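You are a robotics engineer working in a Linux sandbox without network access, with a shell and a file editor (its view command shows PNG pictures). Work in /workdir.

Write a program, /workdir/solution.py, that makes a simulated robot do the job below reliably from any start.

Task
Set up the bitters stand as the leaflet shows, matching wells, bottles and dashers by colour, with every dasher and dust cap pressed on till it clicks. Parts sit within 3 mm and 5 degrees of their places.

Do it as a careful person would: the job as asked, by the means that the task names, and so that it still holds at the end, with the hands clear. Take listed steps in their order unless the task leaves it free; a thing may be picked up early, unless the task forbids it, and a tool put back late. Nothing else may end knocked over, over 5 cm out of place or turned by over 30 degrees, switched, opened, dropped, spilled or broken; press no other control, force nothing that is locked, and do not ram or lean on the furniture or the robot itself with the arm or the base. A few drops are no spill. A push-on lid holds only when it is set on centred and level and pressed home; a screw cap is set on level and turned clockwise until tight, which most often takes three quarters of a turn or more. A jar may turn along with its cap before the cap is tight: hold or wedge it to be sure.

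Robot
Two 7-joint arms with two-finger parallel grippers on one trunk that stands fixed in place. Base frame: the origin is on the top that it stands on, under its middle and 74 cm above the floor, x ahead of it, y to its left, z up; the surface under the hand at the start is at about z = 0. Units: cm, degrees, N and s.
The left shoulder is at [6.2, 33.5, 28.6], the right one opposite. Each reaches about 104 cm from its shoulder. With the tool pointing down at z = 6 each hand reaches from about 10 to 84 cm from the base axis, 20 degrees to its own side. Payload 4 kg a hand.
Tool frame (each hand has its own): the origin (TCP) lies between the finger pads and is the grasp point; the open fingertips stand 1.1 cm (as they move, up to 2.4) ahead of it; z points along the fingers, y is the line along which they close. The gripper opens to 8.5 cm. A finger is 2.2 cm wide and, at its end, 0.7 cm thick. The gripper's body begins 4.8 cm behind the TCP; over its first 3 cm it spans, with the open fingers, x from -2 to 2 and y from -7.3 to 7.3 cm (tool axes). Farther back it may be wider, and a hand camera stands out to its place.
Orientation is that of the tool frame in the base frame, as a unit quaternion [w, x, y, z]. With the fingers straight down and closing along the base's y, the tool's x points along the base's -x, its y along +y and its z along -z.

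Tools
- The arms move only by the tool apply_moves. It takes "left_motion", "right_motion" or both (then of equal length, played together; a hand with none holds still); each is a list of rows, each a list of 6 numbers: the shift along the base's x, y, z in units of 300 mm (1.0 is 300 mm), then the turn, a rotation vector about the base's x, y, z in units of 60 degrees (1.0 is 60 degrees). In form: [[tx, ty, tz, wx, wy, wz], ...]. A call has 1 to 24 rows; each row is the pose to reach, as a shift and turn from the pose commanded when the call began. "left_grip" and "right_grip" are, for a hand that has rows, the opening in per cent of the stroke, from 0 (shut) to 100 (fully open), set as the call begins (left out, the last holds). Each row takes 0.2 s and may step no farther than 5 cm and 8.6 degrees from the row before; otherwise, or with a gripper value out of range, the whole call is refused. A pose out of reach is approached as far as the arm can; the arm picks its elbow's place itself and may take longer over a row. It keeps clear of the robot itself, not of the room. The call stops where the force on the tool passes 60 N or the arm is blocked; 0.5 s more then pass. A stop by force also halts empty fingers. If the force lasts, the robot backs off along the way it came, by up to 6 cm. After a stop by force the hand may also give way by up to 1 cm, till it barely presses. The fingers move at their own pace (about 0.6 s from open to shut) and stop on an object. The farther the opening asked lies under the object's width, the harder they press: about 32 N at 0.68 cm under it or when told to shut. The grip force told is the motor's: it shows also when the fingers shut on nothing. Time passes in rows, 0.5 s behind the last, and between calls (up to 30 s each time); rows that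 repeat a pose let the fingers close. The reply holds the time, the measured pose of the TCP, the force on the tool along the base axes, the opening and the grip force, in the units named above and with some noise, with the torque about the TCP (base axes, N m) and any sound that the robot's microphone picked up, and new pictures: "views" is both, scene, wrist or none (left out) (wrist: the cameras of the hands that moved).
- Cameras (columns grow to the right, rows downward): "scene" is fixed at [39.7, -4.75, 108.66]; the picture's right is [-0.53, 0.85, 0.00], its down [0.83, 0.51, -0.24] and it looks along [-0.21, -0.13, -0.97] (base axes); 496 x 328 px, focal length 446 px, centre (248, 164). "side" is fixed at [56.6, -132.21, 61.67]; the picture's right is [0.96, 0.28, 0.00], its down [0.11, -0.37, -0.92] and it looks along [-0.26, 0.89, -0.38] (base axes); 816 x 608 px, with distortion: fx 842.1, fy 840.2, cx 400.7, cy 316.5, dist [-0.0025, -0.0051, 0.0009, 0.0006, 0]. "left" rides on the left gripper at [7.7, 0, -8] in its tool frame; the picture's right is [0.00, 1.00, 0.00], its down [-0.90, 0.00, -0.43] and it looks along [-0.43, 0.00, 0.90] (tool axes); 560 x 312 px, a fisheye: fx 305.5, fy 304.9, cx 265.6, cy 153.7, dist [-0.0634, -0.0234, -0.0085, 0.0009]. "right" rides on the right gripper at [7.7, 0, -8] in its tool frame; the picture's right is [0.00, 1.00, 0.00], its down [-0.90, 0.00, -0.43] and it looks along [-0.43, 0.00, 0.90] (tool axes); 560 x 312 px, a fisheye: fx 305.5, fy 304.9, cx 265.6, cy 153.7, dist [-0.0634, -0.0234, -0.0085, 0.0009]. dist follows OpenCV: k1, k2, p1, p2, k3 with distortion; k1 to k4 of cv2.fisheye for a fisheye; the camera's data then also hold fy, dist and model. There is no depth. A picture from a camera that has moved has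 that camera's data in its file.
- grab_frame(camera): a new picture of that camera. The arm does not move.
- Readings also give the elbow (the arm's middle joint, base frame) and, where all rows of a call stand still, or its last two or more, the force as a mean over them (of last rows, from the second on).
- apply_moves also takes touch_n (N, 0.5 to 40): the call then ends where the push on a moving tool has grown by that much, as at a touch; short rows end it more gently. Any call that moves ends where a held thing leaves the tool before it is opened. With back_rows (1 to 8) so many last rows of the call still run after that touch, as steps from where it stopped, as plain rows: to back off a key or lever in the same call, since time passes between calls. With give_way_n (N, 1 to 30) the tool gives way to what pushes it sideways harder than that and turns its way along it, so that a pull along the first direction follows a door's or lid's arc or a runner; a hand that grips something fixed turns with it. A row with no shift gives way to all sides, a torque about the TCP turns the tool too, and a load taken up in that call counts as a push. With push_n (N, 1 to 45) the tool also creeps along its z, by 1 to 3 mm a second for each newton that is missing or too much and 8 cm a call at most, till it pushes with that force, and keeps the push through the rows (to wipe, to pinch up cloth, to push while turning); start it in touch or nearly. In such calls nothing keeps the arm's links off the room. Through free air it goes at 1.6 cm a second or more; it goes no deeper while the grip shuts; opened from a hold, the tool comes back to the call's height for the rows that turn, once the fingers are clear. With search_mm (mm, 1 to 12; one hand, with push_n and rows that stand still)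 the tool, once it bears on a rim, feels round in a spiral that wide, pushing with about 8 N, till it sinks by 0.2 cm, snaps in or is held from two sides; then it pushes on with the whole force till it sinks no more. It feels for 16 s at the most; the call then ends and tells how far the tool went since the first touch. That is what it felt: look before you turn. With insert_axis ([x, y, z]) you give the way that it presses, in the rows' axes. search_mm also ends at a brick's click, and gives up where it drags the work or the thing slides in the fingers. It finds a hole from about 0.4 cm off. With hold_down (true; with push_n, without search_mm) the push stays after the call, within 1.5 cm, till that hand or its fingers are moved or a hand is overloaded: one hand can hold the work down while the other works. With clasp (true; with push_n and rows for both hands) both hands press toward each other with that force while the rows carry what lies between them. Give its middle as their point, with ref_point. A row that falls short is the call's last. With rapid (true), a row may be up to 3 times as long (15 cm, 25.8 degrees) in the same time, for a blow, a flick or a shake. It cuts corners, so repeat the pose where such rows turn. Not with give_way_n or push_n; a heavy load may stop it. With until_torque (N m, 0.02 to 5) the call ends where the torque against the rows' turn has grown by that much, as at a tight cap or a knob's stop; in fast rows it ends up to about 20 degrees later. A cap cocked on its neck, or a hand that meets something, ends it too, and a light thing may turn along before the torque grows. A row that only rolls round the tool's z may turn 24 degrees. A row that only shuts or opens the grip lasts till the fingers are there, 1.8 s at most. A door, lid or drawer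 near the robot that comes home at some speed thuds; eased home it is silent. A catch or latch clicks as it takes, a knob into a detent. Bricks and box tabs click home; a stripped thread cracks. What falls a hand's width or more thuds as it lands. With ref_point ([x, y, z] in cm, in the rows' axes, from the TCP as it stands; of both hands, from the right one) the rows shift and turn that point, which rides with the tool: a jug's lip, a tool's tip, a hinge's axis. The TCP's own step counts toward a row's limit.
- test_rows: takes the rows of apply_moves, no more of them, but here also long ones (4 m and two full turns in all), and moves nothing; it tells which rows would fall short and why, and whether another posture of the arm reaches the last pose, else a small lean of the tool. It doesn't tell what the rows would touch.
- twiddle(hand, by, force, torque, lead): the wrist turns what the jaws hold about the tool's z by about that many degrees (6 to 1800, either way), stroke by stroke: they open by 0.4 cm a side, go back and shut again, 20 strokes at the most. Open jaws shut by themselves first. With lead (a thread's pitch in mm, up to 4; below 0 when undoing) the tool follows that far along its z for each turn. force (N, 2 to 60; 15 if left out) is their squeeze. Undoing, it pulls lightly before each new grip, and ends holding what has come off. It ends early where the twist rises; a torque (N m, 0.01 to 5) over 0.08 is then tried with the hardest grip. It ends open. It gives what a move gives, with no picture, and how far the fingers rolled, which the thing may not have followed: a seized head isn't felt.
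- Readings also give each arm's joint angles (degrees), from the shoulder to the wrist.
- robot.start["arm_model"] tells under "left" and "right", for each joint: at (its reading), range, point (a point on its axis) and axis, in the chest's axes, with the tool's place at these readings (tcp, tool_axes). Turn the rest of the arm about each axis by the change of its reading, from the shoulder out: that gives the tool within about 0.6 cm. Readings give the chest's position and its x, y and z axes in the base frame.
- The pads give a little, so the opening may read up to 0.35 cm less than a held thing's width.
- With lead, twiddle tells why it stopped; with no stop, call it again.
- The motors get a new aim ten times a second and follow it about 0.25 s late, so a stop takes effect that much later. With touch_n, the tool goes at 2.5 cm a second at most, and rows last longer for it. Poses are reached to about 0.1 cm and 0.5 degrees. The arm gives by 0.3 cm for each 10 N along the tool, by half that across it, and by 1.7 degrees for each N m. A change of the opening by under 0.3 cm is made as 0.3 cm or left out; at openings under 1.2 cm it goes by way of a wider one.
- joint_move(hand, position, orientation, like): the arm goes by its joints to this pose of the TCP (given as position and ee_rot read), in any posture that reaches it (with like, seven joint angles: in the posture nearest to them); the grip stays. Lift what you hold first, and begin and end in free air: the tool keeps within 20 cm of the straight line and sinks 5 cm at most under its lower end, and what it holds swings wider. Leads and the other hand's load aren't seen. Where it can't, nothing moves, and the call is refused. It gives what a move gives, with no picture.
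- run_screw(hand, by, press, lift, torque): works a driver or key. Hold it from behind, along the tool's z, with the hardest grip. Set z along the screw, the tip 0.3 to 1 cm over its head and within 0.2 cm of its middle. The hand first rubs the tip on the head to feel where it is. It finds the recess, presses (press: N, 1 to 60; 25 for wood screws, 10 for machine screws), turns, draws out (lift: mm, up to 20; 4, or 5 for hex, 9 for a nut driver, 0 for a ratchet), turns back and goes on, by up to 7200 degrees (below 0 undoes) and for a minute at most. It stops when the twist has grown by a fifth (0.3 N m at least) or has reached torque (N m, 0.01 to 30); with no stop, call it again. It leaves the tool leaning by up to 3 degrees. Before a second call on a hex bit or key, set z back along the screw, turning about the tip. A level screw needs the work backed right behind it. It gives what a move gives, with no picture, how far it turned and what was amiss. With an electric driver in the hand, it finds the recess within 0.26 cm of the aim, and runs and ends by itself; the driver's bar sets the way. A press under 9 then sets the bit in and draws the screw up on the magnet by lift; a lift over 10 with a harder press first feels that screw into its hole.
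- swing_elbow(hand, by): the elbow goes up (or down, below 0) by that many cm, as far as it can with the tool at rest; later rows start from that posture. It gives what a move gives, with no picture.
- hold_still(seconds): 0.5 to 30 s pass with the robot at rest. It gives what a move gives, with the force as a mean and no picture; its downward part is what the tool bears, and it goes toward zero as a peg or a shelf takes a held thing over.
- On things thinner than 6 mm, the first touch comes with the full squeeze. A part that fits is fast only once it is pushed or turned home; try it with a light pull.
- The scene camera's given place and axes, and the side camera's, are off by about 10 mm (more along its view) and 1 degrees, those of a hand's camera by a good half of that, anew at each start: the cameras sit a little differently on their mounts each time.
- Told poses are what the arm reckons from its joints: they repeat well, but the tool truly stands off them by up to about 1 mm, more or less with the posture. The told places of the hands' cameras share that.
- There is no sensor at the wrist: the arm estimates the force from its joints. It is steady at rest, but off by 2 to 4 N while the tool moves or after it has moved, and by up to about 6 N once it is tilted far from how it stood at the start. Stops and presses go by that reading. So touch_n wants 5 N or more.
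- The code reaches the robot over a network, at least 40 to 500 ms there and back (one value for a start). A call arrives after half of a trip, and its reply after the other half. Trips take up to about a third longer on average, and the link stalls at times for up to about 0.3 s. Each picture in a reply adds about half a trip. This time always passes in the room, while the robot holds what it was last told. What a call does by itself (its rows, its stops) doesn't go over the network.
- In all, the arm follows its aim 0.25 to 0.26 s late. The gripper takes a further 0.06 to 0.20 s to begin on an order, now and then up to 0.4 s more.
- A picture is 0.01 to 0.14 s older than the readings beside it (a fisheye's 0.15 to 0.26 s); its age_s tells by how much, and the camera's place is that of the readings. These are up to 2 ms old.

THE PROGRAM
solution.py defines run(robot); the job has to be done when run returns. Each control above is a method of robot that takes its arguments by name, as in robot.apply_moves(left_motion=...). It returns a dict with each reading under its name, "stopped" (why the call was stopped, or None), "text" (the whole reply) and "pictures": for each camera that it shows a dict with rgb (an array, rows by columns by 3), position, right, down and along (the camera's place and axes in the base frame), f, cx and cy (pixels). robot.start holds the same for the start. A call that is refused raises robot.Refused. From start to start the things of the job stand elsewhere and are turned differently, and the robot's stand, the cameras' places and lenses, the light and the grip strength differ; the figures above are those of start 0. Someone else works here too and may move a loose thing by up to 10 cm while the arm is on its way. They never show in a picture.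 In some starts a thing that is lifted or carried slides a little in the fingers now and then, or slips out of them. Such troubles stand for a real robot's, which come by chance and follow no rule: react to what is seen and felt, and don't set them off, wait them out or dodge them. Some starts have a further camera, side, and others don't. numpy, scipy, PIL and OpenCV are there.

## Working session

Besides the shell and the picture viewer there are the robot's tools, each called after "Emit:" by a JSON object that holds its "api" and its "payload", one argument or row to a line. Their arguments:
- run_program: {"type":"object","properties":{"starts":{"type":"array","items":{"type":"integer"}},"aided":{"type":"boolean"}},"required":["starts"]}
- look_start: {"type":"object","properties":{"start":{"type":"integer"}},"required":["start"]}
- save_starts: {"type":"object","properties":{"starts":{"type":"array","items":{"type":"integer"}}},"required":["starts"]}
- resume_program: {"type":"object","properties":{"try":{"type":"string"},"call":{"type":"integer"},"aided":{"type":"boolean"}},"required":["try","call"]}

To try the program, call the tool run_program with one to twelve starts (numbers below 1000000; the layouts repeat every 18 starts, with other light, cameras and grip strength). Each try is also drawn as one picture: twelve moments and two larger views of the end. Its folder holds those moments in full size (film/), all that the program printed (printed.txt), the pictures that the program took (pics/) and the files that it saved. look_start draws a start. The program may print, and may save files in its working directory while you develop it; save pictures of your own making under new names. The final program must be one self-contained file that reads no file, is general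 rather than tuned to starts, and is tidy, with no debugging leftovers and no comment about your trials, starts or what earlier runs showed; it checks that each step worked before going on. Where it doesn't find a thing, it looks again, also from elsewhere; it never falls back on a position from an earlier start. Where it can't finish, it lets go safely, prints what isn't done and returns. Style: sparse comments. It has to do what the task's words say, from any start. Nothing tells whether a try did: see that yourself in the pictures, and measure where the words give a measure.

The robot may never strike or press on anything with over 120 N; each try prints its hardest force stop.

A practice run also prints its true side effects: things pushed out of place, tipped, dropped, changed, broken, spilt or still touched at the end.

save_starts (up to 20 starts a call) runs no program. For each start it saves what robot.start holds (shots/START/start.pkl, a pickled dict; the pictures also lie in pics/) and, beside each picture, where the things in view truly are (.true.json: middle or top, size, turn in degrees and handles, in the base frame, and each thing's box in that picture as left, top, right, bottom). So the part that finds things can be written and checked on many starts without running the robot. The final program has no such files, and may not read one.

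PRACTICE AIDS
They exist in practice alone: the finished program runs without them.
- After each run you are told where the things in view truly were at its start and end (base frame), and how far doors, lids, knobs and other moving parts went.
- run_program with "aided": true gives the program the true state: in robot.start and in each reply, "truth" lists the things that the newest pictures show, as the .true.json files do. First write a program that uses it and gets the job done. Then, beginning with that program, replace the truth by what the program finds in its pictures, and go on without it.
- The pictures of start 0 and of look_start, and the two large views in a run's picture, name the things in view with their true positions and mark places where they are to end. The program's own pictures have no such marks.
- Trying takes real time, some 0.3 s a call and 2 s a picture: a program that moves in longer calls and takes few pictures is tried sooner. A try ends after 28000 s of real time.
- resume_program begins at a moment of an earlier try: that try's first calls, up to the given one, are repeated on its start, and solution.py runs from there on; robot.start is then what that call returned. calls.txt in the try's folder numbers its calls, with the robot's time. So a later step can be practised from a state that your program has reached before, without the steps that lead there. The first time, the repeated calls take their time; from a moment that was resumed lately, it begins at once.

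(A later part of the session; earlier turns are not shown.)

```bash
cd /workdir && cat src/40_room.py src/45_routes.py src/50_plans.py
```

```text
def fingertip(opening):
    return np.interp(opening, [3, 6, STROKE], [FINGERTIP, 1.95, 1.1])


def hand_boxes(opening):
    """Boxes (low and high corner, tool frame) round the half of the hand that lies at y > 0."""
    half, tip = opening / 2, fingertip(opening)
    return np.array([
        [[-1.1, half, tip - 1.5], [1.1, half + 0.9, tip]],
        [[-1.1, half, tip - 3.7], [1.1, half + 1.5, tip - 1.5]],
        [[-2.0, half, tip - 6.0], [2.0, half + 3.2, tip - 3.7]],
        [[-2.0, 0.0, -10.0], [2.0, 6.4 + 0.1 * opening, -3.8]],
        [[-5.6, 0.0, -13.0], [10.0, 2.5, -7.5]],
        [[-3.6, 0.0, -20.0], [3.6, 3.8, -7.5]],
        [[-4.5, 0.0, -17.5], [8.6, 4.7, -14.0]],
        [[-4.5, 0.0, -35.0], [4.5, 4.5, -20.0]]])


def chain(a, b, radius):
    points = np.linspace(a, b, int(length(np.subtract(b, a)) / radius) + 2)
    return np.c_[points, np.full(len(points), radius)]


def slab(place, size, radius=0.9):
    """Balls along the top and the sides of a box."""
    inner = size - [1.3, 1.3, 0.65]
    spread = [np.linspace(-s / 2, s / 2, int(s / 1.2) + 2) for s in inner[:2]]
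    points = grid(*spread, np.arange(inner[2], 0.5, -1.4))
    points = points[(points[:, 2] == inner[2]) | (abs(points[:, :2]) == inner[:2] / 2).any(1)]
    return np.c_[placed(place, points), np.full(len(points), radius)]


def leaflet_face(across, up):
    """Points of the leaflet's page in its own frame; up runs from 0 at its foot to 1."""
    across, up = grid(across, up).T
    return np.c_[across, up * 13.5 - LEAFLET[1] / 2, up * LEAFLET[2]]


def body(arm, pose):
    """Balls round the parts of an arm that stand out from its column."""
    wrist, elbow = arm.wrist(pose), arm.elbow(pose)
    ends = pose[:3] + np.array([[0, 5.3, -5], [0, -5.3, -5], [6, 0, -12]]) @ attitude(pose).T
    return np.vstack([chain(arm.shoulder, elbow, 7.5), chain(elbow, wrist, 7.0), chain(wrist, pose[:3], 7.0),
                      np.c_[ends, [6, 6, 7.5]]])


MAST = np.vstack([chain([0, 0, 2], [0, 0, 4.5], 5.2), chain([3.5, 0, 12], [-30, 0, 86], 2.6),
                  slab([-1.8, 0, 0], np.array([18.6, 5.6, 3.0])) + [0, 0, 8.2, 0]])


class Room:
    """What is known of the table, and how near the arms come to it."""

    def __init__(self, arms):
        self.arms = arms
        self.stand = self.block = self.leaflet = None
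        self.wall = None  # its normal, pointing into it, and its distance
        self.clutter = self.tall = np.zeros((0, 4))
        self.bare = np.zeros((0, 3))
        self.parts = []  # all but the one in the fingers
        self.home = {}  # the fitted ones, by kind and the colour of their well
        self.pressed = set()  # the seats in which a part was pressed home
        self.berths = {}

    def well(self, colour):
        return placed(self.stand, [[WELLS[COLOURS.index(colour)], 0, 0]])[0]

    def seat(self, kind, colour):
        return self.well(colour) + kind.seat * UP

    def stack(self, colour):
        return [part for (_, well), part in self.home.items() if well == colour]

    def wanting(self, kind):
        return [colour for colour in COLOURS if (kind, colour) not in self.home]

    def unpressed(self):
        return [seat for seat in self.home if seat[0] is not BOTTLE and seat not in self.pressed]

    def loose(self, kind=None):
        return [p for p in self.parts if p not in self.home.values() and kind in (None, p.kind)]

    def fixtures(self, clutter=True, block=True, stand=True):
        balls = [MAST, self.clutter, self.tall] if clutter else [MAST]
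        if self.stand is not None and stand:
            balls.append(slab(self.stand, STAND))
        if self.block is not None and block:
            balls.append(slab(self.block, BLOCK))
        if self.leaflet is not None:
            page = placed(self.leaflet, leaflet_face(np.linspace(-20.5, 20.5, 22), np.linspace(0.02, 0.98, 16)))
            balls.append(np.c_[page, np.full(len(page), 1.3)])
        balls += [chain(arm.shoulder * [1, 1, 0], arm.shoulder, 5.5) for arm in self.arms]
        return np.vstack(balls)

    def veil(self, pictures, skip=(), stand=True):
        """Tell pictures what blocks their view; gives those things' balls."""
        balls = np.vstack([self.fixtures(clutter=False, stand=stand)] + [p.balls() for p in self.parts if p not in skip])
        for picture in pictures:
            picture.cover(np.vstack([balls, picture.load]))
        return balls

    def obstacles(self, arm=None, skip=(), parked=True):
        """Balls round all but the skipped parts; for an arm, round the other one too, in its berth or as it is."""
        balls = [self.fixtures(block=not any(p.in_block for p in skip))]
        balls += [p.balls() for p in self.parts if p not in skip]
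        balls += [body(other, self.berths[other] if parked else other.pose)
                  for other in self.arms if arm and other is not arm]
        return np.vstack(balls)

    def gaps(self, arm, poses, balls, opening, load=None):
        """For each pose, the least distance (up to 4) of the hand, its load and the arm from things."""
        axes, boxes = attitude(poses), hand_boxes(opening)
        tall = balls[(balls[:, 2] > 15) & (length(balls[:, :2] - arm.shoulder[:2]) > 0.1)]
        balls = balls[spatial.KDTree(poses[:, :3]).query(balls[:, :3])[0] < np.where(balls[:, 2] > 8, 46, 30)]
        local = (balls[:, :3] - poses[:, None, :3]) @ axes
        local[..., 1] = abs(local[..., 1])
        span = balls[:, 3] + 4
        near = ((local > boxes[:, 0].min(0) - span[:, None]) & (local < boxes[:, 1].max(0) + span[:, None])).all(-1)
        p, b = np.nonzero(near)
        out = np.maximum(np.maximum(boxes[:, 0] - local[p, b, None], local[p, b, None] - boxes[:, 1]), 0)
        gaps = np.min([np.full(len(poses), 4.0)] + [apart(poses, bump) - 3 for bump in arm.bumps], 0)
        np.minimum.at(gaps, p, length(out).min(-1) - balls[b, 3])

        for ball in () if load is None else load.balls():
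            to = poses[:, None, :3] + (axes @ ball[:3])[:, None] - balls[:, :3]
            to[..., 2] -= np.clip(to[..., 2], 0, load.kind.slide)
            gaps = np.minimum(gaps, (length(to) - balls[:, 3]).min(1, initial=9) - ball[3])

        corners = np.vstack([grid(b[:, 0], [-b[1, 1], b[1, 1]], b[:, 2]) for b in boxes[1:]])
        corners = poses[:, None, :3] + corners @ axes.transpose(0, 2, 1)
        gaps = np.minimum(gaps, corners[..., 2].min(1))

        elbow, wrist = arm.elbow(poses), arm.wrist(poses)
        for a, b in ((arm.shoulder + 0 * elbow, elbow), (elbow, wrist)):
            link, to = (b - a)[:, None], tall[:, :3] - a[:, None]
            part = np.clip(dot(to, link) / dot(link, link), 0, 1)[..., None]
            gaps = np.minimum(gaps, (length(to - part * link) - tall[:, 3]).min(1) - 6.5)
        if self.wall is not None:
            normal, distance = self.wall
            roomier = max(distance, arm.shoulder @ normal + 9)  # the arm's own column is clear of the wall
            gaps = np.min([gaps, distance - (corners @ normal).max(1), distance - wrist @ normal - 5,
                           roomier - elbow @ normal - 11], 0)
        return gaps

    def settle_arms(self):
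        """Give each arm a berth, high up and as far to its own side as the wall allows, and its stride."""
        for arm in self.arms:
            azimuth = np.arange(90, -60, -10) * np.sign(arm.shoulder[1])
            poses = np.c_[np.zeros((len(azimuth), 3)), azimuth + 180, np.full(len(azimuth), 80)]
            poses[:, :3] = arm.shoulder + 36 * heading(azimuth) + 54 * UP + arm.hand * attitude(poses)[..., 2]
            wide = poses[:, :3] @ self.wall[0] < self.wall[1] - 15
            gaps = self.gaps(arm, poses, self.obstacles(), STROKE)
            self.berths[arm] = poses[np.argmax(np.minimum(gaps, 0.5) + wide)]
            arm.stride = 150 if self.wall[1] - arm.shoulder @ self.wall[0] > 50 else 40
class Router:
    """Finds a way for an arm to a goal that keeps clear of everything."""

    def __init__(self, room, arm, goal, opening):
        self.arm, self.ends = arm, np.array([arm.pose, goal])
        self.gaps = partial(room.gaps, arm, balls=room.obstacles(arm, parked=False), opening=opening, load=arm.load)
        self.end_gaps = self.gaps(self.ends)
        self.least_slack = min(arm.slack(self.ends).min(), 0) - 4
        self.random = np.random.default_rng(0)

    def free(self, path, wanted):
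        """Which poses keep a wanted gap; near the ends, a little less than these have will do."""
        away = apart(path[:, None], self.ends)
        needs = np.minimum((self.end_gaps - 0.15 + 0.25 * away).min(1), wanted)
        return (self.arm.slack(path) > self.least_slack) & (self.gaps(path) >= needs)

    def passable(self, chain, wanted=0.8):
        return self.free(between(chain, 1.5), wanted).all()

    def exit(self, end, height):
        """A pose at a height with a free way to one of the ends, straight over it or back along the tool."""
        pose = self.ends[end]
        back = drawn_back(pose, max(height - pose[2], 0) / max(np.cos(np.radians(pose[4])), 0.5))
        tops = [self.arm.lifted(top, height) for top in (pose, back)]
        return next((top for top in tops if self.passable([pose, top], min(self.end_gaps[end], 0.4) - 0.25)), None)

    def arc(self, a, b):
        """From one pose to another with the wrist swinging round the shoulder."""
        arm, t = self.arm, np.linspace(0, 1, 13)
        poses = a + t[:, None] * (b - a)
        ends = arm.wrist(np.array([a, b])) - arm.shoulder
        azimuth, radius, height = (np.interp(t, [0, 1], v) for v in (bearing(ends), length(ends[:, :2]), ends[:, 2]))
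        wrist = arm.shoulder + radius[:, None] * heading(azimuth) + height[:, None] * UP
        poses[:, :3] = wrist + arm.hand * attitude(poses)[..., 2]
        return poses

    def grow(self, tree, aim):
        """Lengthen a tree's nearest branch toward a pose; gives that branch."""
        branch = min(tree, key=lambda branch: length((branch[-1] - aim) * [1, 1, 1, 0.3, 0.3]))
        path = between([branch[-1], aim], 1.5)
        count = np.argmin(np.r_[self.free(path, 0.8), False])
        if count == len(path) or count > 3:
            branch = branch + [aim if count == len(path) else path[count - 3]]
            tree.append(branch)
        return branch

    def wander(self, a, b):
        """A chain of poses from one to another, where two random trees that grow from them meet."""
        trees, spine = ([[a]], [[b]]), self.arc(a, b)
        for turn in [1, -1] * 40:
            aim = self.random.choice(spine) + self.random.normal([0, 0, 4, 0, 0], [12, 12, 8, 50, 20])
            aim[2] = max(aim[2], min(a[2], b[2]))
            one, other = trees[::turn]
            first = self.grow(one, aim)
            second = self.grow(other, first[-1])
            if second[-1] is first[-1]:
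                rest, chain = (first + second[-2::-1])[::turn][1:], [a]
                while rest:
                    skip = next((i for i in range(len(rest) - 1, 0, -1) if self.passable([chain[-1], rest[i]])), 0)
                    chain, rest = chain + [rest[skip]], rest[skip + 1:]
                return chain
        return None

    def crossings(self, floor):
        """Chains of poses between two exits, the lowest and plainest first."""
        start, goal = self.ends[:, 2]
        low = max(floor, goal if self.arm.load else min(start, goal))
        heights = sorted({low, max(low, start), max(low, goal), *np.arange(np.ceil(low) + 1.5, 46, 2.5)})
        exit_at = cache(self.exit)
        for wanted, height in itertools.product((2.0, 0.8), heights):
            a, b = exit_at(0, height), exit_at(1, height)
            if a is not None and b is not None:
                yield from (chain for chain in ([a, b], self.arc(a, b)) if self.passable(chain, wanted))
        for height in (low + 6, low, low + 12, low):
            a, b = (next((top for h in (height, low, low - 5, low - 10) if (top := exit_at(end, h)) is not None),
                         self.ends[end]) for end in (0, 1))
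            if chain := self.wander(a, b):
                yield chain

    def legs(self, floor):
        """The way up, across and down."""
        for chain in itertools.islice(self.crossings(floor), 12):
            legs = [self.ends[0], chain[0]], chain, [chain[-1], self.ends[1]]
            if self.arm.can_follow(np.vstack([between(leg, 3.0) for leg in legs])):
                return legs
        raise NoWay(f"there is no free way for the {self.arm.name} arm")
def grasp_poses(part, poses):
    """Poses with the given yaws and tilts at which the pads take a part, the fingertips just clear of the ground."""
    poses, kind = np.array(poses, float), part.kind
    axes = attitude(poses)
    endwise = abs(axes[..., 1] @ part.axis) > 0.7
    depth = kind.depth + endwise * (fingertip(kind.height) - FINGERTIP)
    poses[..., :3] = part.at(np.where(endwise, kind.height / 2, kind.hold)) - depth[..., None] * axes[..., 2]
    tilt = np.radians(poses[..., 4])
    lowest = poses[..., 2] - FINGERTIP * np.cos(tilt) - 1.1 * abs(np.sin(tilt))
    raised = np.maximum(BLOCK[2] * part.in_block + 0.2 - lowest, 0)
    poses[..., 2] += raised
    return poses, raised


def in_hand(part, tcp, axes):
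    return replace(part, foot=(part.foot - tcp) @ axes, axis=part.axis @ axes)


def upright_tilt(load):
    return 90 if load.endwise else np.degrees(np.arctan2(load.axis[0], -load.axis[2]))


def set_poses(load, spot, yaws, lying=False):
    """Poses at which a load stands with its foot on a spot, or lies there."""
    tilt = upright_tilt(load)
    poses = grid([0], [0], [0], np.atleast_1d(yaws), [tilt - 90 * np.sign(tilt) * lying])
    poses[:, :3] = (spot + load.kind.radius * UP - attitude(poses) @ load.centre if lying
                    else spot - attitude(poses) @ load.foot)
    return poses


@dataclass
class Grasp:
    arm: Arm
    part: Part
    pose: np.ndarray
    start: np.ndarray  # where the approach begins
    opening: float
    load: Part
    merit: float


class Planner:
    """Chooses how to take parts and where to put them."""

    def __init__(self, room):
        self.room = room
        self.tried = []  # grasps that were used before

    def merit(self, arm, path, balls, opening):
        """How good it is to work at the first pose of a path; below 0: it can't be done."""
        slack = arm.slack(path).min()
        gap = self.room.gaps(arm, path, balls, opening).min() if slack > 0 else -1
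        if gap < -0.1:
            return -1.0
        return 3 + np.interp(gap, [-0.1, 0.5, 1.5], [-1, 1.2, 2]) + min(slack / 12, 1) - abs(path[0, 3] - arm.pose[3]) / 1000

    def grasps(self, arm, part, most_tilt=60):
        """The ways in which an arm can take a part, the best first."""
        yaws = np.arange(0, 360, 15 if not part.lying else 180 if part.kind is BOTTLE else 90)
        poses = grid([0], [0], [0], yaws + part.lying * bearing(part.axis), np.arange(-most_tilt, most_tilt + 1, 15))
        poses, raised = grasp_poses(part, poses)
        poses = arm.unwound(poses[raised < (0.85 if part.kind is CAP else 0.7)])
        balls, grasps = self.room.obstacles(arm, [part]), []
        for pose in poses[arm.slack(poses) > 0]:
            level = pose if part.lying else np.r_[pose[:4], min(pose[4], 0)]  # keeps the part's side in view
            start = arm.lifted(drawn_back(level, max(19.5 - pose[2], 8)))
            path = np.vstack([[drawn_back(pose, by) for by in (0, 1.5, 3)], np.linspace(drawn_back(pose, 6), start, 4),
                              [shifted(pose, by * UP) for by in (3, 6)]])
            load = in_hand(part, pose[:3], attitude(pose))
            cost = max(pose[4] / 10, -pose[4] / 20) if part.upright else abs(pose[4]) / 90 + 2 * load.endwise
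            cost += sum(1.5 for old in self.tried if old.arm is arm and (abs(old.pose - pose) < [2, 2, 2, 35, 5]).all())
            for spare in (2.2, 1.3, 0.7):
                merit = self.merit(arm, path, balls, load.width + spare)
                if merit > 0:
                    grasps.append(Grasp(arm, part, pose, start, load.width + spare, load, merit + spare / 2 - cost))
                if merit > 5:
                    break
        return sorted(grasps, key=lambda grasp: -grasp.merit)

    def placing(self, arm, load, spot, skip=(), rise=9.0, lying=False):
        """The poses, best first, at which an arm can put a load on a spot, and their merits."""
        poses = arm.unwound(set_poses(load, spot, np.arange(0, 360, 15), lying))
        paths = poses[:, None] + np.outer(np.linspace(0, rise, 4), [0, 0, 1, 0, 0])
        balls = self.room.obstacles(arm, skip)
        merits = np.array([self.merit(arm, path, balls, load.width + 1.6) for path in paths])
        order = np.argsort(-merits)[:(merits > 0).sum()]
        return poses[order], merits[order]

    def fittings(self, part, seat, under, busy):
        """Grasps with which a part can be brought to its seat, the best first."""
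        found = []
        for arm in self.room.arms if part.upright else ():
            ends = {}
            for grasp in self.grasps(arm, part, 30):
                if grasp.pose[4] not in ends:
                    ends[grasp.pose[4]] = self.placing(arm, grasp.load, seat, [part, *under])[1].max(initial=-1)
                if ends[grasp.pose[4]] > 0:
                    found.append(replace(grasp, merit=grasp.merit + ends[grasp.pose[4]] / 2 + 1.0 * (arm is busy)))
        return sorted(found, key=lambda grasp: -grasp.merit)

    def free_spots(self, near, skip=()):
        """Spots of the table with much room round them, the best first."""
        spots = self.room.bare
        clear = gap_to(self.room.obstacles(skip=skip), spots)
        merits = np.minimum(clear, 10) - 0.1 * length(spots[:, :2] - near[:2]) - 0.1 * length(spots[:, :2] - self.room.stand[:2])
        chosen = []
        for i in np.argsort(-merits):
            if clear[i] > 4 and all(length(spots[i] - other) > 7 for other in chosen):
                chosen.append(spots[i])
                yield spots[i]

    def shift(self, part, wanted):
        """Grasps, spots and yaws (for laying it) that bring a part to where it is as wanted, or can be stood up."""
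        grasps = sorted((grasp for arm in self.room.arms for grasp in self.grasps(arm, part)),
                        key=lambda grasp: -grasp.merit)
        kinds = list({(g.arm, g.pose[4], g.load.endwise, round(upright_tilt(g.load))): g for g in reversed(grasps)}.values())
        kinds.sort(key=lambda grasp: -grasp.merit)
        spots = list(itertools.islice(self.free_spots(part.centre, [part]), 36))
        for spot in spots:
            ways = [g for g in kinds if abs(upright_tilt(g.load)) < MOST_TILT
                    and len(self.placing(g.arm, g.load, spot, [part])[0]) > 2]
            if ways and self.suppose(part, replace(part, foot=spot, axis=UP), wanted):
                yield from ((grasp, spot, None) for grasp in ways)
        kinds = [g for g in kinds if not part.upright and abs(abs(upright_tilt(g.load)) - 90) < MOST_TILT]
        for spot, grasp in itertools.product(spots[:16], kinds[:3]):
            for pose in self.placing(grasp.arm, grasp.load, spot, [part], lying=True)[0][::2]:
                axes = attitude(pose)
                laid = replace(part, foot=pose[:3] + axes @ grasp.load.foot, axis=axes @ grasp.load.axis)
                if self.suppose(part, laid, self.can_stand_up):
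                    yield grasp, spot, pose[3]

    def can_stand_up(self, part):
        return any(abs(upright_tilt(grasp.load)) < 50 and grasp.merit > 5
                   for arm in self.room.arms for grasp in self.grasps(arm, part))

    def suppose(self, part, moved, test):
        """What a test says of a part if it were moved."""
        parts = self.room.parts
        self.room.parts = [moved if p is part else p for p in parts]
        try:
            return test(moved)
        finally:
            self.room.parts = parts
```

```bash
cd /workdir && cat src/55_eyes.py src/60_job.py
```

```text
class Eyes:
    """Keeps the room up to date from the hands' pictures."""

    def __init__(self, robot, room):
        self.robot, self.room = robot, room

    def look(self, arm):
        return Picture(arm, self.robot.grab_frame(camera=arm.name)["pictures"][arm.name])

    def find_fixtures(self, pictures):
        """Tells whether the stand and the leaflet are known now."""
        room = self.room
        room.veil(pictures)
        room.stand = find_stand(pictures)
        room.leaflet = None if room.stand is None else find_leaflet(pictures, room.stand)
        if room.leaflet is not None:
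            room.wall = find_wall(pictures, room.leaflet)
            room.settle_arms()
        return room.leaflet is not None

    def track_stand(self, pictures, guess=None, arm=None):
        """Bring the stand's place up to date; tells whether it is about where it was thought to be."""
        room = self.room
        room.veil(pictures, stand=False)
        stand, agreement = fit_stand(pictures, room.stand if guess is None else guess, arm)
        if agreement and agreement > 0.5:
            room.stand = stand
            for (kind, colour), part in room.home.items():
                if length((part.foot - room.well(colour))[:2]) > 0.4:
                    part.foot = room.seat(kind, colour)
        return agreement is None or agreement > 0.5

    def score(self, pictures, part):
        self.room.veil(pictures, [part])
        return likeness(pictures, part, part.foot[None], part.axis[None])[0]

    def shows(self, pictures, part):
        """Whether a part is in its seat; None if that is out of view."""
        score = self.score(pictures, part)
        agreement = fit_part(pictures, part, [0.15, 0.15, 0.08])[1]
        LOG("check", part, round(score, 2), round(agreement, 2))  # dev
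        return score + agreement > part.kind.match if agreement else None

    def check_stand(self, pictures):
        """Bring the record of what sits on the stand in line with the pictures; tells whether it was right."""
        room, before = self.room, dict(self.room.home)
        for colour in COLOURS:
            for part in room.stack(colour)[::-1]:
                if self.shows(pictures, part) in (True, None):
                    break
                room.parts.remove(room.home.pop((part.kind, colour)))
            for kind in KINDS[len(room.stack(colour)):]:
                part = Part(kind, "black" if kind is CAP else colour, room.seat(kind, colour))
                if not self.shows(pictures, part):
                    break
                room.parts.append(part)
                room.home[kind, colour] = part
        return room.home == before

    def take_stock(self, pictures):
        """Find all parts afresh; tells whether none is missing."""
        room = self.room
        room.parts, room.block = list(room.home.values()), None
        if not self.track_stand(pictures):
            room.parts = []
            room.veil(pictures, stand=False)
            self.track_stand(pictures, find_stand(pictures))
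            room.parts = list(room.home.values())
        self.check_stand(pictures)
        for kind in (BOTTLE, DASHER):
            balls = room.veil(pictures)
            for colour in room.wanting(kind):
                room.parts += find_parts(pictures, kind, colour, balls)
        room.veil(pictures)
        dashers = [part for part in room.loose(DASHER) if part.upright]
        room.block = find_block(pictures, [part for part in dashers if part.in_block])
        for part in dashers if room.block is not None else ():
            off = length((placed(room.block, np.outer(HOLES, [1, 0, 0])) - part.foot)[:, :2]).min()
            part.foot[2] = DASHER.rests[int(off < 1.5)]
            room.veil(pictures, [part])
            part.foot = fit_part(pictures, part, [0.3, 0.3, 0.01])[0].foot
        room.parts += find_parts(pictures, CAP, "black", room.veil(pictures), len(room.wanting(CAP)))
        room.bare, room.clutter = survey_table(pictures, room.veil(pictures))
        LOG("stock", len(room.parts), *(f"\n    {p} {p.foot.round(1)} {p.axis.round(1)}" for p in room.loose()))  # dev
        return len(room.parts) == len(KINDS) * len(COLOURS)

    def track(self, pictures, part, reach=0.0):
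        """Bring a part's place up to date; tells whether it is still about there."""
        found, score = part, self.score(pictures, part)
        if reach:
            found, score = settle(pictures, part, reach, 8)
        doubt = [0.3, 0.3, 0.06] if reach else [0.15, 0.15, 0.08]
        fitted, agreement = fit_part(pictures, found, doubt, UP, 6 * part.lying)
        LOG("track", part, (fitted.foot - part.foot).round(2), round(score, 2), round(agreement, 2))  # dev
        if score + agreement < (0.5 if part.kind is CAP and not reach else 0.72):
            return False
        found = fitted if agreement > 0.3 else found
        part.foot, part.axis = found.foot, found.axis
        return True

    def check_posture(self, picture, cap):
        """From afar, a lying cap is much like a standing one; tells whether a near look bears the record out."""
        found = postures([picture], CAP, cap.colour, cap.centre * [1, 1, 0], self.room.veil([picture], [cap]))
        best, merit = max(found, key=lambda match: match[1] + 0.15 * (match[0].lying == cap.lying), default=(cap, 0))
        if merit < CAP.least or best.lying == cap.lying:
            return True
        cap.foot, cap.axis = best.foot, best.axis
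        return False

    def check_load(self, picture):
        """Bring the place of a part in the fingers up to date; it may have slid down there."""
        arm, part = picture.arm, picture.arm.carried()
        picture.cover(np.zeros((0, 4)))
        fits = [fit_part([picture], replace(part, foot=part.foot - slide * UP), [0.08, 0.08, 0.15 if slide else 0.08])
                for slide in np.arange(0, part.kind.slide, 0.3)]
        found, agreement = max(fits, key=lambda fit: fit[1] + 0.13 * (fit is fits[0]))
        load = in_hand(found, arm.tcp, arm.axes)
        LOG("load", (load.foot - arm.load.foot).round(2), round(upright_tilt(load) - upright_tilt(arm.load), 1), round(agreement, 2), arm.opening)  # dev
        if agreement > 0.3:
            arm.load = load

    def is_bare(self, picture, spot):
        self.room.veil([picture])
        index, seen = picture.locate(spot + grid(np.arange(-3, 3.1, 0.5), np.arange(-3, 3.1, 0.5), [0]))
        return (picture.maps["brown"][index][seen] < 0.2).sum() < 0.3 * seen.sum() + 5
class Job:
    def __init__(self, robot):
        self.arms = [Arm(robot, name) for name in ("left", "right")]
        self.room = Room(self.arms)
        self.eyes, self.planner = Eyes(robot, self.room), Planner(self.room)
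        self.busy = None  # the arm at work; the other one is in its berth
        self.calibrated = False
        self.rounds = 0

    def travel(self, arm, goal, floor=19.0, opening=None):
        width = arm.opening if opening is None else opening
        for leg in Router(self.room, arm, goal, width).legs(floor):
            if np.ptp(leg, axis=0).max() > 0.02:
                arm.follow(between(leg, 3.2 if arm.load else 4.4), grip=opening)
                opening = None
        if opening is not None:
            arm.grip(opening)

    def park(self, arm):
        if length(self.room.berths[arm][:3] - arm.pose[:3]) > 5:
            with contextlib.suppress(NoWay):
                self.travel(arm, self.room.berths[arm])

    def use(self, arm):
        self.park(self.arms[arm is self.arms[0]])
        self.busy = arm

    def views(self, arm, poses):
        """Pictures from those of some poses that the arm can get to."""
        pictures = []
        for pose in poses:
            pose = arm.lifted(arm.unwound(pose))
            if arm.slack(pose) > 0 and self.room.gaps(arm, pose[None], self.room.obstacles(arm), STROKE)[0] > 1.5:
                self.use(arm)
                with contextlib.suppress(NoWay):
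                    self.travel(arm, pose, opening=STROKE)
                    pictures.append(self.eyes.look(arm))
        return pictures

    def first_look(self):
        """Turn each hand round above the table, to find the stand and the leaflet."""
        pictures = [self.eyes.look(arm) for arm in self.arms]
        for arm in self.arms:
            arm.move(arm.lifted(shifted(arm.pose, [-6 * (0 < self.rounds < 3), 0, 0]), 37))
            arm.untangle()
        for tilt, turns in ((0, [45, 135, 225, 315]), (15, [90, 180, 270])):
            for arm in self.arms:
                azimuth = arm.azimuth(arm.pose)
                for turn in turns[::1 if arm.pose[3] - azimuth < 180 else -1]:
                    with contextlib.suppress(NoWay):
                        arm.move(np.r_[arm.pose[:3], azimuth + turn, tilt])
                    pictures.append(self.eyes.look(arm))
                arm.gain = wood_gain([p.data["rgb"] for p in pictures if p.arm is arm])
            if self.eyes.find_fixtures(pictures):
                return pictures
        self.rounds += 1
        raise Trouble("the stand and its leaflet are not to be seen")

    def over_stand(self, arm, shots):
        stand = self.room.stand
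        azimuth = bearing(np.r_[stand[:2], 0] - arm.shoulder)
        return [np.r_[placed(stand, [[along, 0, height]])[0], azimuth + turn, 0] for along, height, turn in shots]

    def over_table(self, arm, spread=(1, 1)):
        """Poses that show the arm's side of the table, other ones each time."""
        side = np.sign(arm.shoulder[1])
        shift = [5 * np.sin(self.rounds * 2.0), 8 * np.sin(self.rounds * 1.3), 0, 50 * self.rounds, 0]
        poses = np.array([(52, 20, 36, 200, 0), (38, 24, 34, 180, 0), (38, 28, 32, 270, 0), (28, 6, 30, 120, 0)])
        return (poses + shift) * [spread[0], spread[1] * side, 1, side, 1]

    def calibrate(self, pictures):
        """Fit each hand's camera to the stand's rings, seen from all round."""
        shots = [(0, 24, 40), (5, 18, 110), (-5, 24, 180), (-5, 18, 250), (5, 24, 320)]
        for arm in self.arms[::-1]:
            pictures += self.views(arm, [*self.over_table(arm), *self.over_stand(arm, shots)])
            if not self.eyes.track_stand([p for p in pictures if p.arm is arm], arm=arm):
                raise Trouble(f"the {arm.name} camera cannot be fitted to the stand")
        self.room.tall = find_tall_things(pictures, self.room.veil(pictures))
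        self.calibrated = True
        return pictures

    def survey(self, pictures):
        """Look round, farther afield each time, till all parts are found."""
        for spread in ((1, 1), (1.2, 1.9), (0.6, 0.5)):
            if pictures and self.eyes.take_stock(pictures):
                return
            self.rounds += 1
            for arm in sorted(self.arms, key=lambda arm: arm is not self.busy):
                over_stand = self.over_stand(arm, [(0, 27, 90 + 70 * self.rounds)])
                pictures += self.views(arm, [*self.over_table(arm, spread), *over_stand])
        self.eyes.take_stock(pictures)

    def approach(self, grasps):
        """Go to the start of the first of some grasps that the arm has a way to."""
        for grasp in grasps[:30:5]:
            self.planner.tried.append(grasp)
            self.use(grasp.arm)
            with contextlib.suppress(NoWay):
                self.travel(grasp.arm, grasp.start, opening=grasp.opening)
                if grasp.arm.can_follow(between([grasp.start, drawn_back(grasp.pose, 6), grasp.pose], 3.0)):
                    return grasp
        raise Trouble(f"there is no way to the {grasps[0].part}")

    def pick(self, grasps):
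        """Take a part up; gives the arm that has it."""
        grasp = self.approach(grasps)
        arm, part = grasp.arm, grasp.part
        LOG("pick", part, arm.name, grasp.pose.round(1), round(grasp.opening, 1), round(grasp.merit, 1))  # dev
        pictures = [self.eyes.look(arm)]
        if part.kind is CAP and not self.eyes.check_posture(pictures[0], part):
            LOG("PRINT other posture")  # dev
            raise Rethink
        if not self.eyes.track(pictures, part, 0.9):
            raise Trouble(f"the {part} is no longer where it was")

        def aim():
            turn = (bearing(part.axis) - grasp.pose[3] + 45) % 90 - 45 if part.lying else 0
            return grasp_poses(part, grasp.pose + [0, 0, 0, turn, 0])[0]

        above = 0.7 * (part.balls()[:, 2].max() - aim()[2]) + 4.5
        arm.move(drawn_back(aim(), max(above, 3)))
        if arm.lower(aim(), 9, 0.45):
            raise Trouble(f"the fingers met something on their way to the {part}")
        pictures.append(self.eyes.look(arm))
        if not self.eyes.track(pictures, part):
            raise Trouble(f"the {part} is not between the fingers")
        if part.kind is CAP and is_reversed(pictures[-1], part):
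            part.foot, part.axis = part.at(CAP.height), -part.axis
            arm.move(drawn_back(arm.pose, 5), 1.5)
            LOG("PRINT reversed")  # dev
            raise Rethink
        if abs(aim() - arm.pose)[:3].max() > 0.08:
            arm.move(aim(), 0.3)
        load = in_hand(part, arm.tcp, arm.axes)
        arm.grip(0, pressing=True)
        LOG("grip", arm.opening, arm.read("gripper_force"), load.foot.round(2))  # dev
        if abs(arm.opening - load.width) > 0.25:
            arm.grip(grasp.opening, pressing=True)
            raise Trouble(f"the fingers did not close on the {part}")
        arm.load = load if load.endwise else replace(load, foot=load.foot * [1, 0, 1], axis=unit(load.axis * [1, 0, 1]))
        self.room.parts.remove(part)
        arm.move(shifted(arm.pose, 2.5 * UP), 1.0)
        return arm

    def carry(self, arm, poses, rise):
        """Bring the load over the first of some poses that the arm has a way to."""
        for pose in poses[:12:2]:
            with contextlib.suppress(NoWay):
                self.travel(arm, shifted(pose, rise * UP), floor=0)
                if arm.can_follow(between([arm.pose, pose], 3.0)):
                    return pose
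        raise NoWay(f"there is no way to carry the {arm.load}")

    def release(self, arm):
        """Open the fingers and lift them off the part."""
        part, width, arm.load = arm.carried(), arm.load.width, None
        self.room.parts.append(part)
        arm.grip(width + 1.6, pressing=True)
        arm.move(shifted(arm.pose, (6 if part.kind is DASHER else 4) * UP), 1.5)
        return part

    def set_down(self, arm, spot, yaw=None):
        """Stand the load on a spot, or lay it there with the tool at a yaw."""
        lying = yaw is not None
        poses = self.planner.placing(arm, arm.load, spot, lying=lying)[0]
        if lying:
            poses = poses[np.argsort(abs((poses[:, 3] - yaw + 180) % 360 - 180))]
        yaw = self.carry(arm, poses, 3)[3]
        picture = self.eyes.look(arm)
        self.eyes.check_load(picture)
        if not self.eyes.is_bare(picture, spot):
            raise NoWay(f"the spot for the {arm.load} is not free")
        pose = set_poses(arm.load, spot, yaw, lying)[0]
        arm.move(shifted(pose, 1.2 * UP), 1.0)
        if not arm.lower(shifted(pose, -1.0 * UP), 5, 0.08):
            raise Trouble(f"the {arm.load} did not come to rest")
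        LOG("set down", arm.tcp[2] - pose[2], arm.push())  # dev
        arm.move(shifted(arm.pose, 0.02 * UP), pressing=True)
        part = self.release(arm)
        part.axis = unit(part.axis * [1, 1, 0]) if lying else UP
        part.foot[2] = part.kind.radius * lying

    def put_away(self, arm):
        """Set the load down wherever there is room."""
        ways = [None, arm.pose[3]] if abs(upright_tilt(arm.load)) < MOST_TILT else [arm.pose[3]]
        for yaw, spot in itertools.product(ways, itertools.islice(self.planner.free_spots(arm.tcp), 8)):
            with contextlib.suppress(NoWay):
                return self.set_down(arm, spot, yaw)
        raise Trouble(f"there is no room for the {arm.load}")

    def target(self, pictures, kind, colour):
        """Where a part's foot is to go, from a look at what takes it."""
        under = self.room.stack(colour)[-1:]
        if not any(self.eyes.track(pictures, part) for part in under) and not self.eyes.track_stand(pictures):
            raise Trouble("the stand is no longer where it was")
        return np.r_[under[0].foot[:2], kind.seat] if under else self.room.seat(kind, colour)

    def insert(self, arm, colour):
        """Bring the load to its seat, press it home and let go."""
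        room, kind = self.room, arm.load.kind
        poses = self.planner.placing(arm, arm.load, room.seat(kind, colour), room.stack(colour))[0]
        yaw = self.carry(arm, poses, kind.entry + 5.5)[3]
        pictures = []
        for rise in (0.9, 0.6):
            pictures.append(self.eyes.look(arm))
            self.eyes.check_load(pictures[-1])
            pose = set_poses(arm.load, self.target(pictures, kind, colour), yaw)[0]
            arm.move(shifted(pose, (kind.entry + rise) * UP), 1.5)
        room.pressed.discard((kind, colour))
        arm.clicks = 0
        self.feel_in(arm, pose)
        if kind is not BOTTLE and self.press(arm, (20, 23, 26)):
            room.pressed.add((kind, colour))
        arm.move(shifted(arm.pose, 0.025 * max(arm.push(), 0) * UP), pressing=True)
        room.home[kind, colour] = part = self.release(arm)
        part.foot[2], part.axis = kind.seat, UP
        if not self.eyes.track([self.eyes.look(arm)], part):
            raise Trouble(f"the {part} does not show in its seat")

    def feel_in(self, arm, pose):
        """Lower the load into its seat; where it lands on the rim, try round about."""
        kind = arm.load.kind
        rings = [r * 1.3 * kind.play * heading(pose[3] + np.arange(0, 360, 60 / r)) for r in (1, 2, 3)]
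        for hop in np.vstack([0 * UP, *rings]):
            aim = shifted(pose, hop)
            if hop.any():
                arm.move(shifted(arm.pose, 0.35 * UP), pressing=True)
                arm.move(np.r_[aim[:2], arm.pose[2:]])
            touched = arm.lower(shifted(aim, -1.2 * UP), 6, 0.11)
            LOG("feel", hop[:2].round(2), "dz", round(arm.tcp[2] - pose[2], 2), arm.read("contact_force"), (arm.tcp - aim[:3])[:2].round(2))  # dev
            if not touched:
                break
            if arm.tcp[2] - pose[2] < kind.entry - 0.55:
                return
        arm.move(shifted(pose, (kind.entry + 2) * UP), 1.0)
        raise Trouble(f"the {arm.load} did not go in")

    def press(self, arm, forces):
        """Push down with one force after the other, till it clicks; tells whether it did."""
        for force in forces:
            if not arm.clicks:
                start = np.r_[arm.pose[:2], arm.aim[2], arm.pose[3:]]
                goal = shifted(start, -(0.08 + 0.035 * max(force - arm.push(), 0)) * UP)
                arm.follow(np.linspace(start, goal, 6)[1:], pressing=True)
                LOG("press", force, arm.read("contact_force"), arm.tcp[2], arm.clicks)  # dev
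        return arm.clicks > 0

    def press_home(self, seat):
        """Press on the top of a part that sits loose in its seat, with the shut fingertips."""
        part = self.room.home[seat]
        below_tips = replace(part, foot=(FINGERTIP + part.kind.height) * UP, axis=-UP)
        for arm in sorted(self.arms, key=lambda arm: arm is not self.busy):
            for pose in self.planner.placing(arm, below_tips, part.foot, self.room.stack(seat[1]))[0][:1]:
                self.use(arm)
                self.travel(arm, shifted(pose, 4 * UP), opening=3.0)
                self.eyes.track([self.eyes.look(arm)], part)
                pose[:2] = part.foot[:2]
                arm.move(shifted(pose, 1.2 * UP), 0.5, grip=0)
                arm.clicks = 0
                touched = arm.lower(shifted(pose, -0.6 * UP), 7, 0.12)
                clicked = touched and self.press(arm, (22, 28, 34))
                arm.move(shifted(pose, 3 * UP), 1.0)
                if not touched:
                    raise Trouble(f"the {part} is not there to be pressed")
                if not clicked:
                    print(f"The {part} was pressed firmly, but no click was heard.")
                return self.room.pressed.add(seat)
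        raise Trouble(f"the {part} is out of reach")

    def shift(self, part, wanted):
        """Move a part to a free spot, if there is a way to."""
        for grasp, spot, yaw in self.planner.shift(part, wanted):
            LOG("shift", part, spot, yaw)  # dev
            self.set_down(self.pick([grasp]), spot, yaw)
            return True
        return False

    def fittings(self, part, colour):
        return self.planner.fittings(part, self.room.seat(part.kind, colour), self.room.stack(colour), self.busy)

    def step(self, kind):
        """Fit one part of a kind, or else make way for that."""
        room = self.room
        pairs = [(part, room.wanting(kind)[0] if kind is CAP else part.colour) for part in room.loose(kind)]
        if not pairs:
            raise Trouble(f"a {kind.name} is missing")
        ways = [(grasps, colour) for part, colour in pairs if (grasps := self.fittings(part, colour))]
        if ways:
            grasps, colour = max(ways, key=lambda way: way[0][0].merit)
            if grasps[0].merit > 5 or len(ways) == len(pairs):
                return self.insert(self.pick(grasps), colour)
        for part, colour in pairs:
            if self.shift(part, lambda moved: self.fittings(moved, colour)):
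                return
        for other in room.loose():
            if any(0 < length(other.centre - part.centre) < 12 for part, _ in pairs) and self.shift(other, bool):
                return
        raise Trouble(f"no {kind.name} is within reach")

    def recover(self):
        """Put down what is in the fingers and take the hands up."""
        for arm in self.arms:
            arm.reply = arm.robot.hold_still(seconds=1)
            arm.sync()
            arm.lift_elbow()
            if arm.load and arm.opening > SHUT:
                self.put_away(arm)
            arm.load = None
            if arm.pose[2] < 19:
                arm.move(drawn_back(arm.pose, 5), 1.5, pressing=True)

    def prepare(self):
        if self.calibrated:
            self.recover()
        self.survey([] if self.calibrated else self.calibrate(self.first_look()))

    def assemble(self):
        room, idle = self.room, 0
        while room.unpressed() or any(map(room.wanting, KINDS)):
            fitted = len(room.home)
            if room.unpressed():
                self.press_home(room.unpressed()[0])
            else:
                with contextlib.suppress(Rethink):
                    self.step(next(filter(room.wanting, KINDS)))
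            idle = idle + 1 if len(room.home) == fitted else 0
            if idle > MOST_SHIFTS:
                raise Trouble("moving the parts about does not help")
        pictures = self.views(self.busy, self.over_stand(self.busy, [(0, 30, 90), (0, 30, 180), (0, 30, 270)]))
        if pictures and not (self.eyes.track_stand(pictures) and self.eyes.check_stand(pictures)):
            raise Trouble("the stand does not look as it should")

    def work(self):
        setbacks = most = 0
        while setbacks < MOST_SETBACKS:
            try:
                self.prepare()
                return self.assemble()
            except Trouble as trouble:
                print(f"Setback: {trouble}.")
                setbacks = 1 if len(self.room.home) > most else setbacks + 1
                most = max(most, len(self.room.home))
                for arm in self.arms:
                    arm.sync()

    def finish(self):
        """Let go, get the hands clear and tell what is left to do."""
        for arm in self.arms if self.calibrated else ():
            with contextlib.suppress(Trouble):
                if arm.load:
                    self.recover()
            with contextlib.suppress(Trouble):
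                if arm.load:
                    arm.lower(np.r_[arm.pose[:2], FINGERTIP, arm.pose[3:]], 6, 0.4)
                    self.release(arm)
                self.park(arm)
        for kind in KINDS:
            for colour in self.room.wanting(kind):
                print(f"Not done: the {kind.name} for the {colour} well.")
        for kind, colour in self.room.unpressed():
            print(f"Not done: the {kind.name} on the {colour} bottle is not pressed home.")


def run(robot):
    job = Job(robot)
    job.work()
    job.finish()
```

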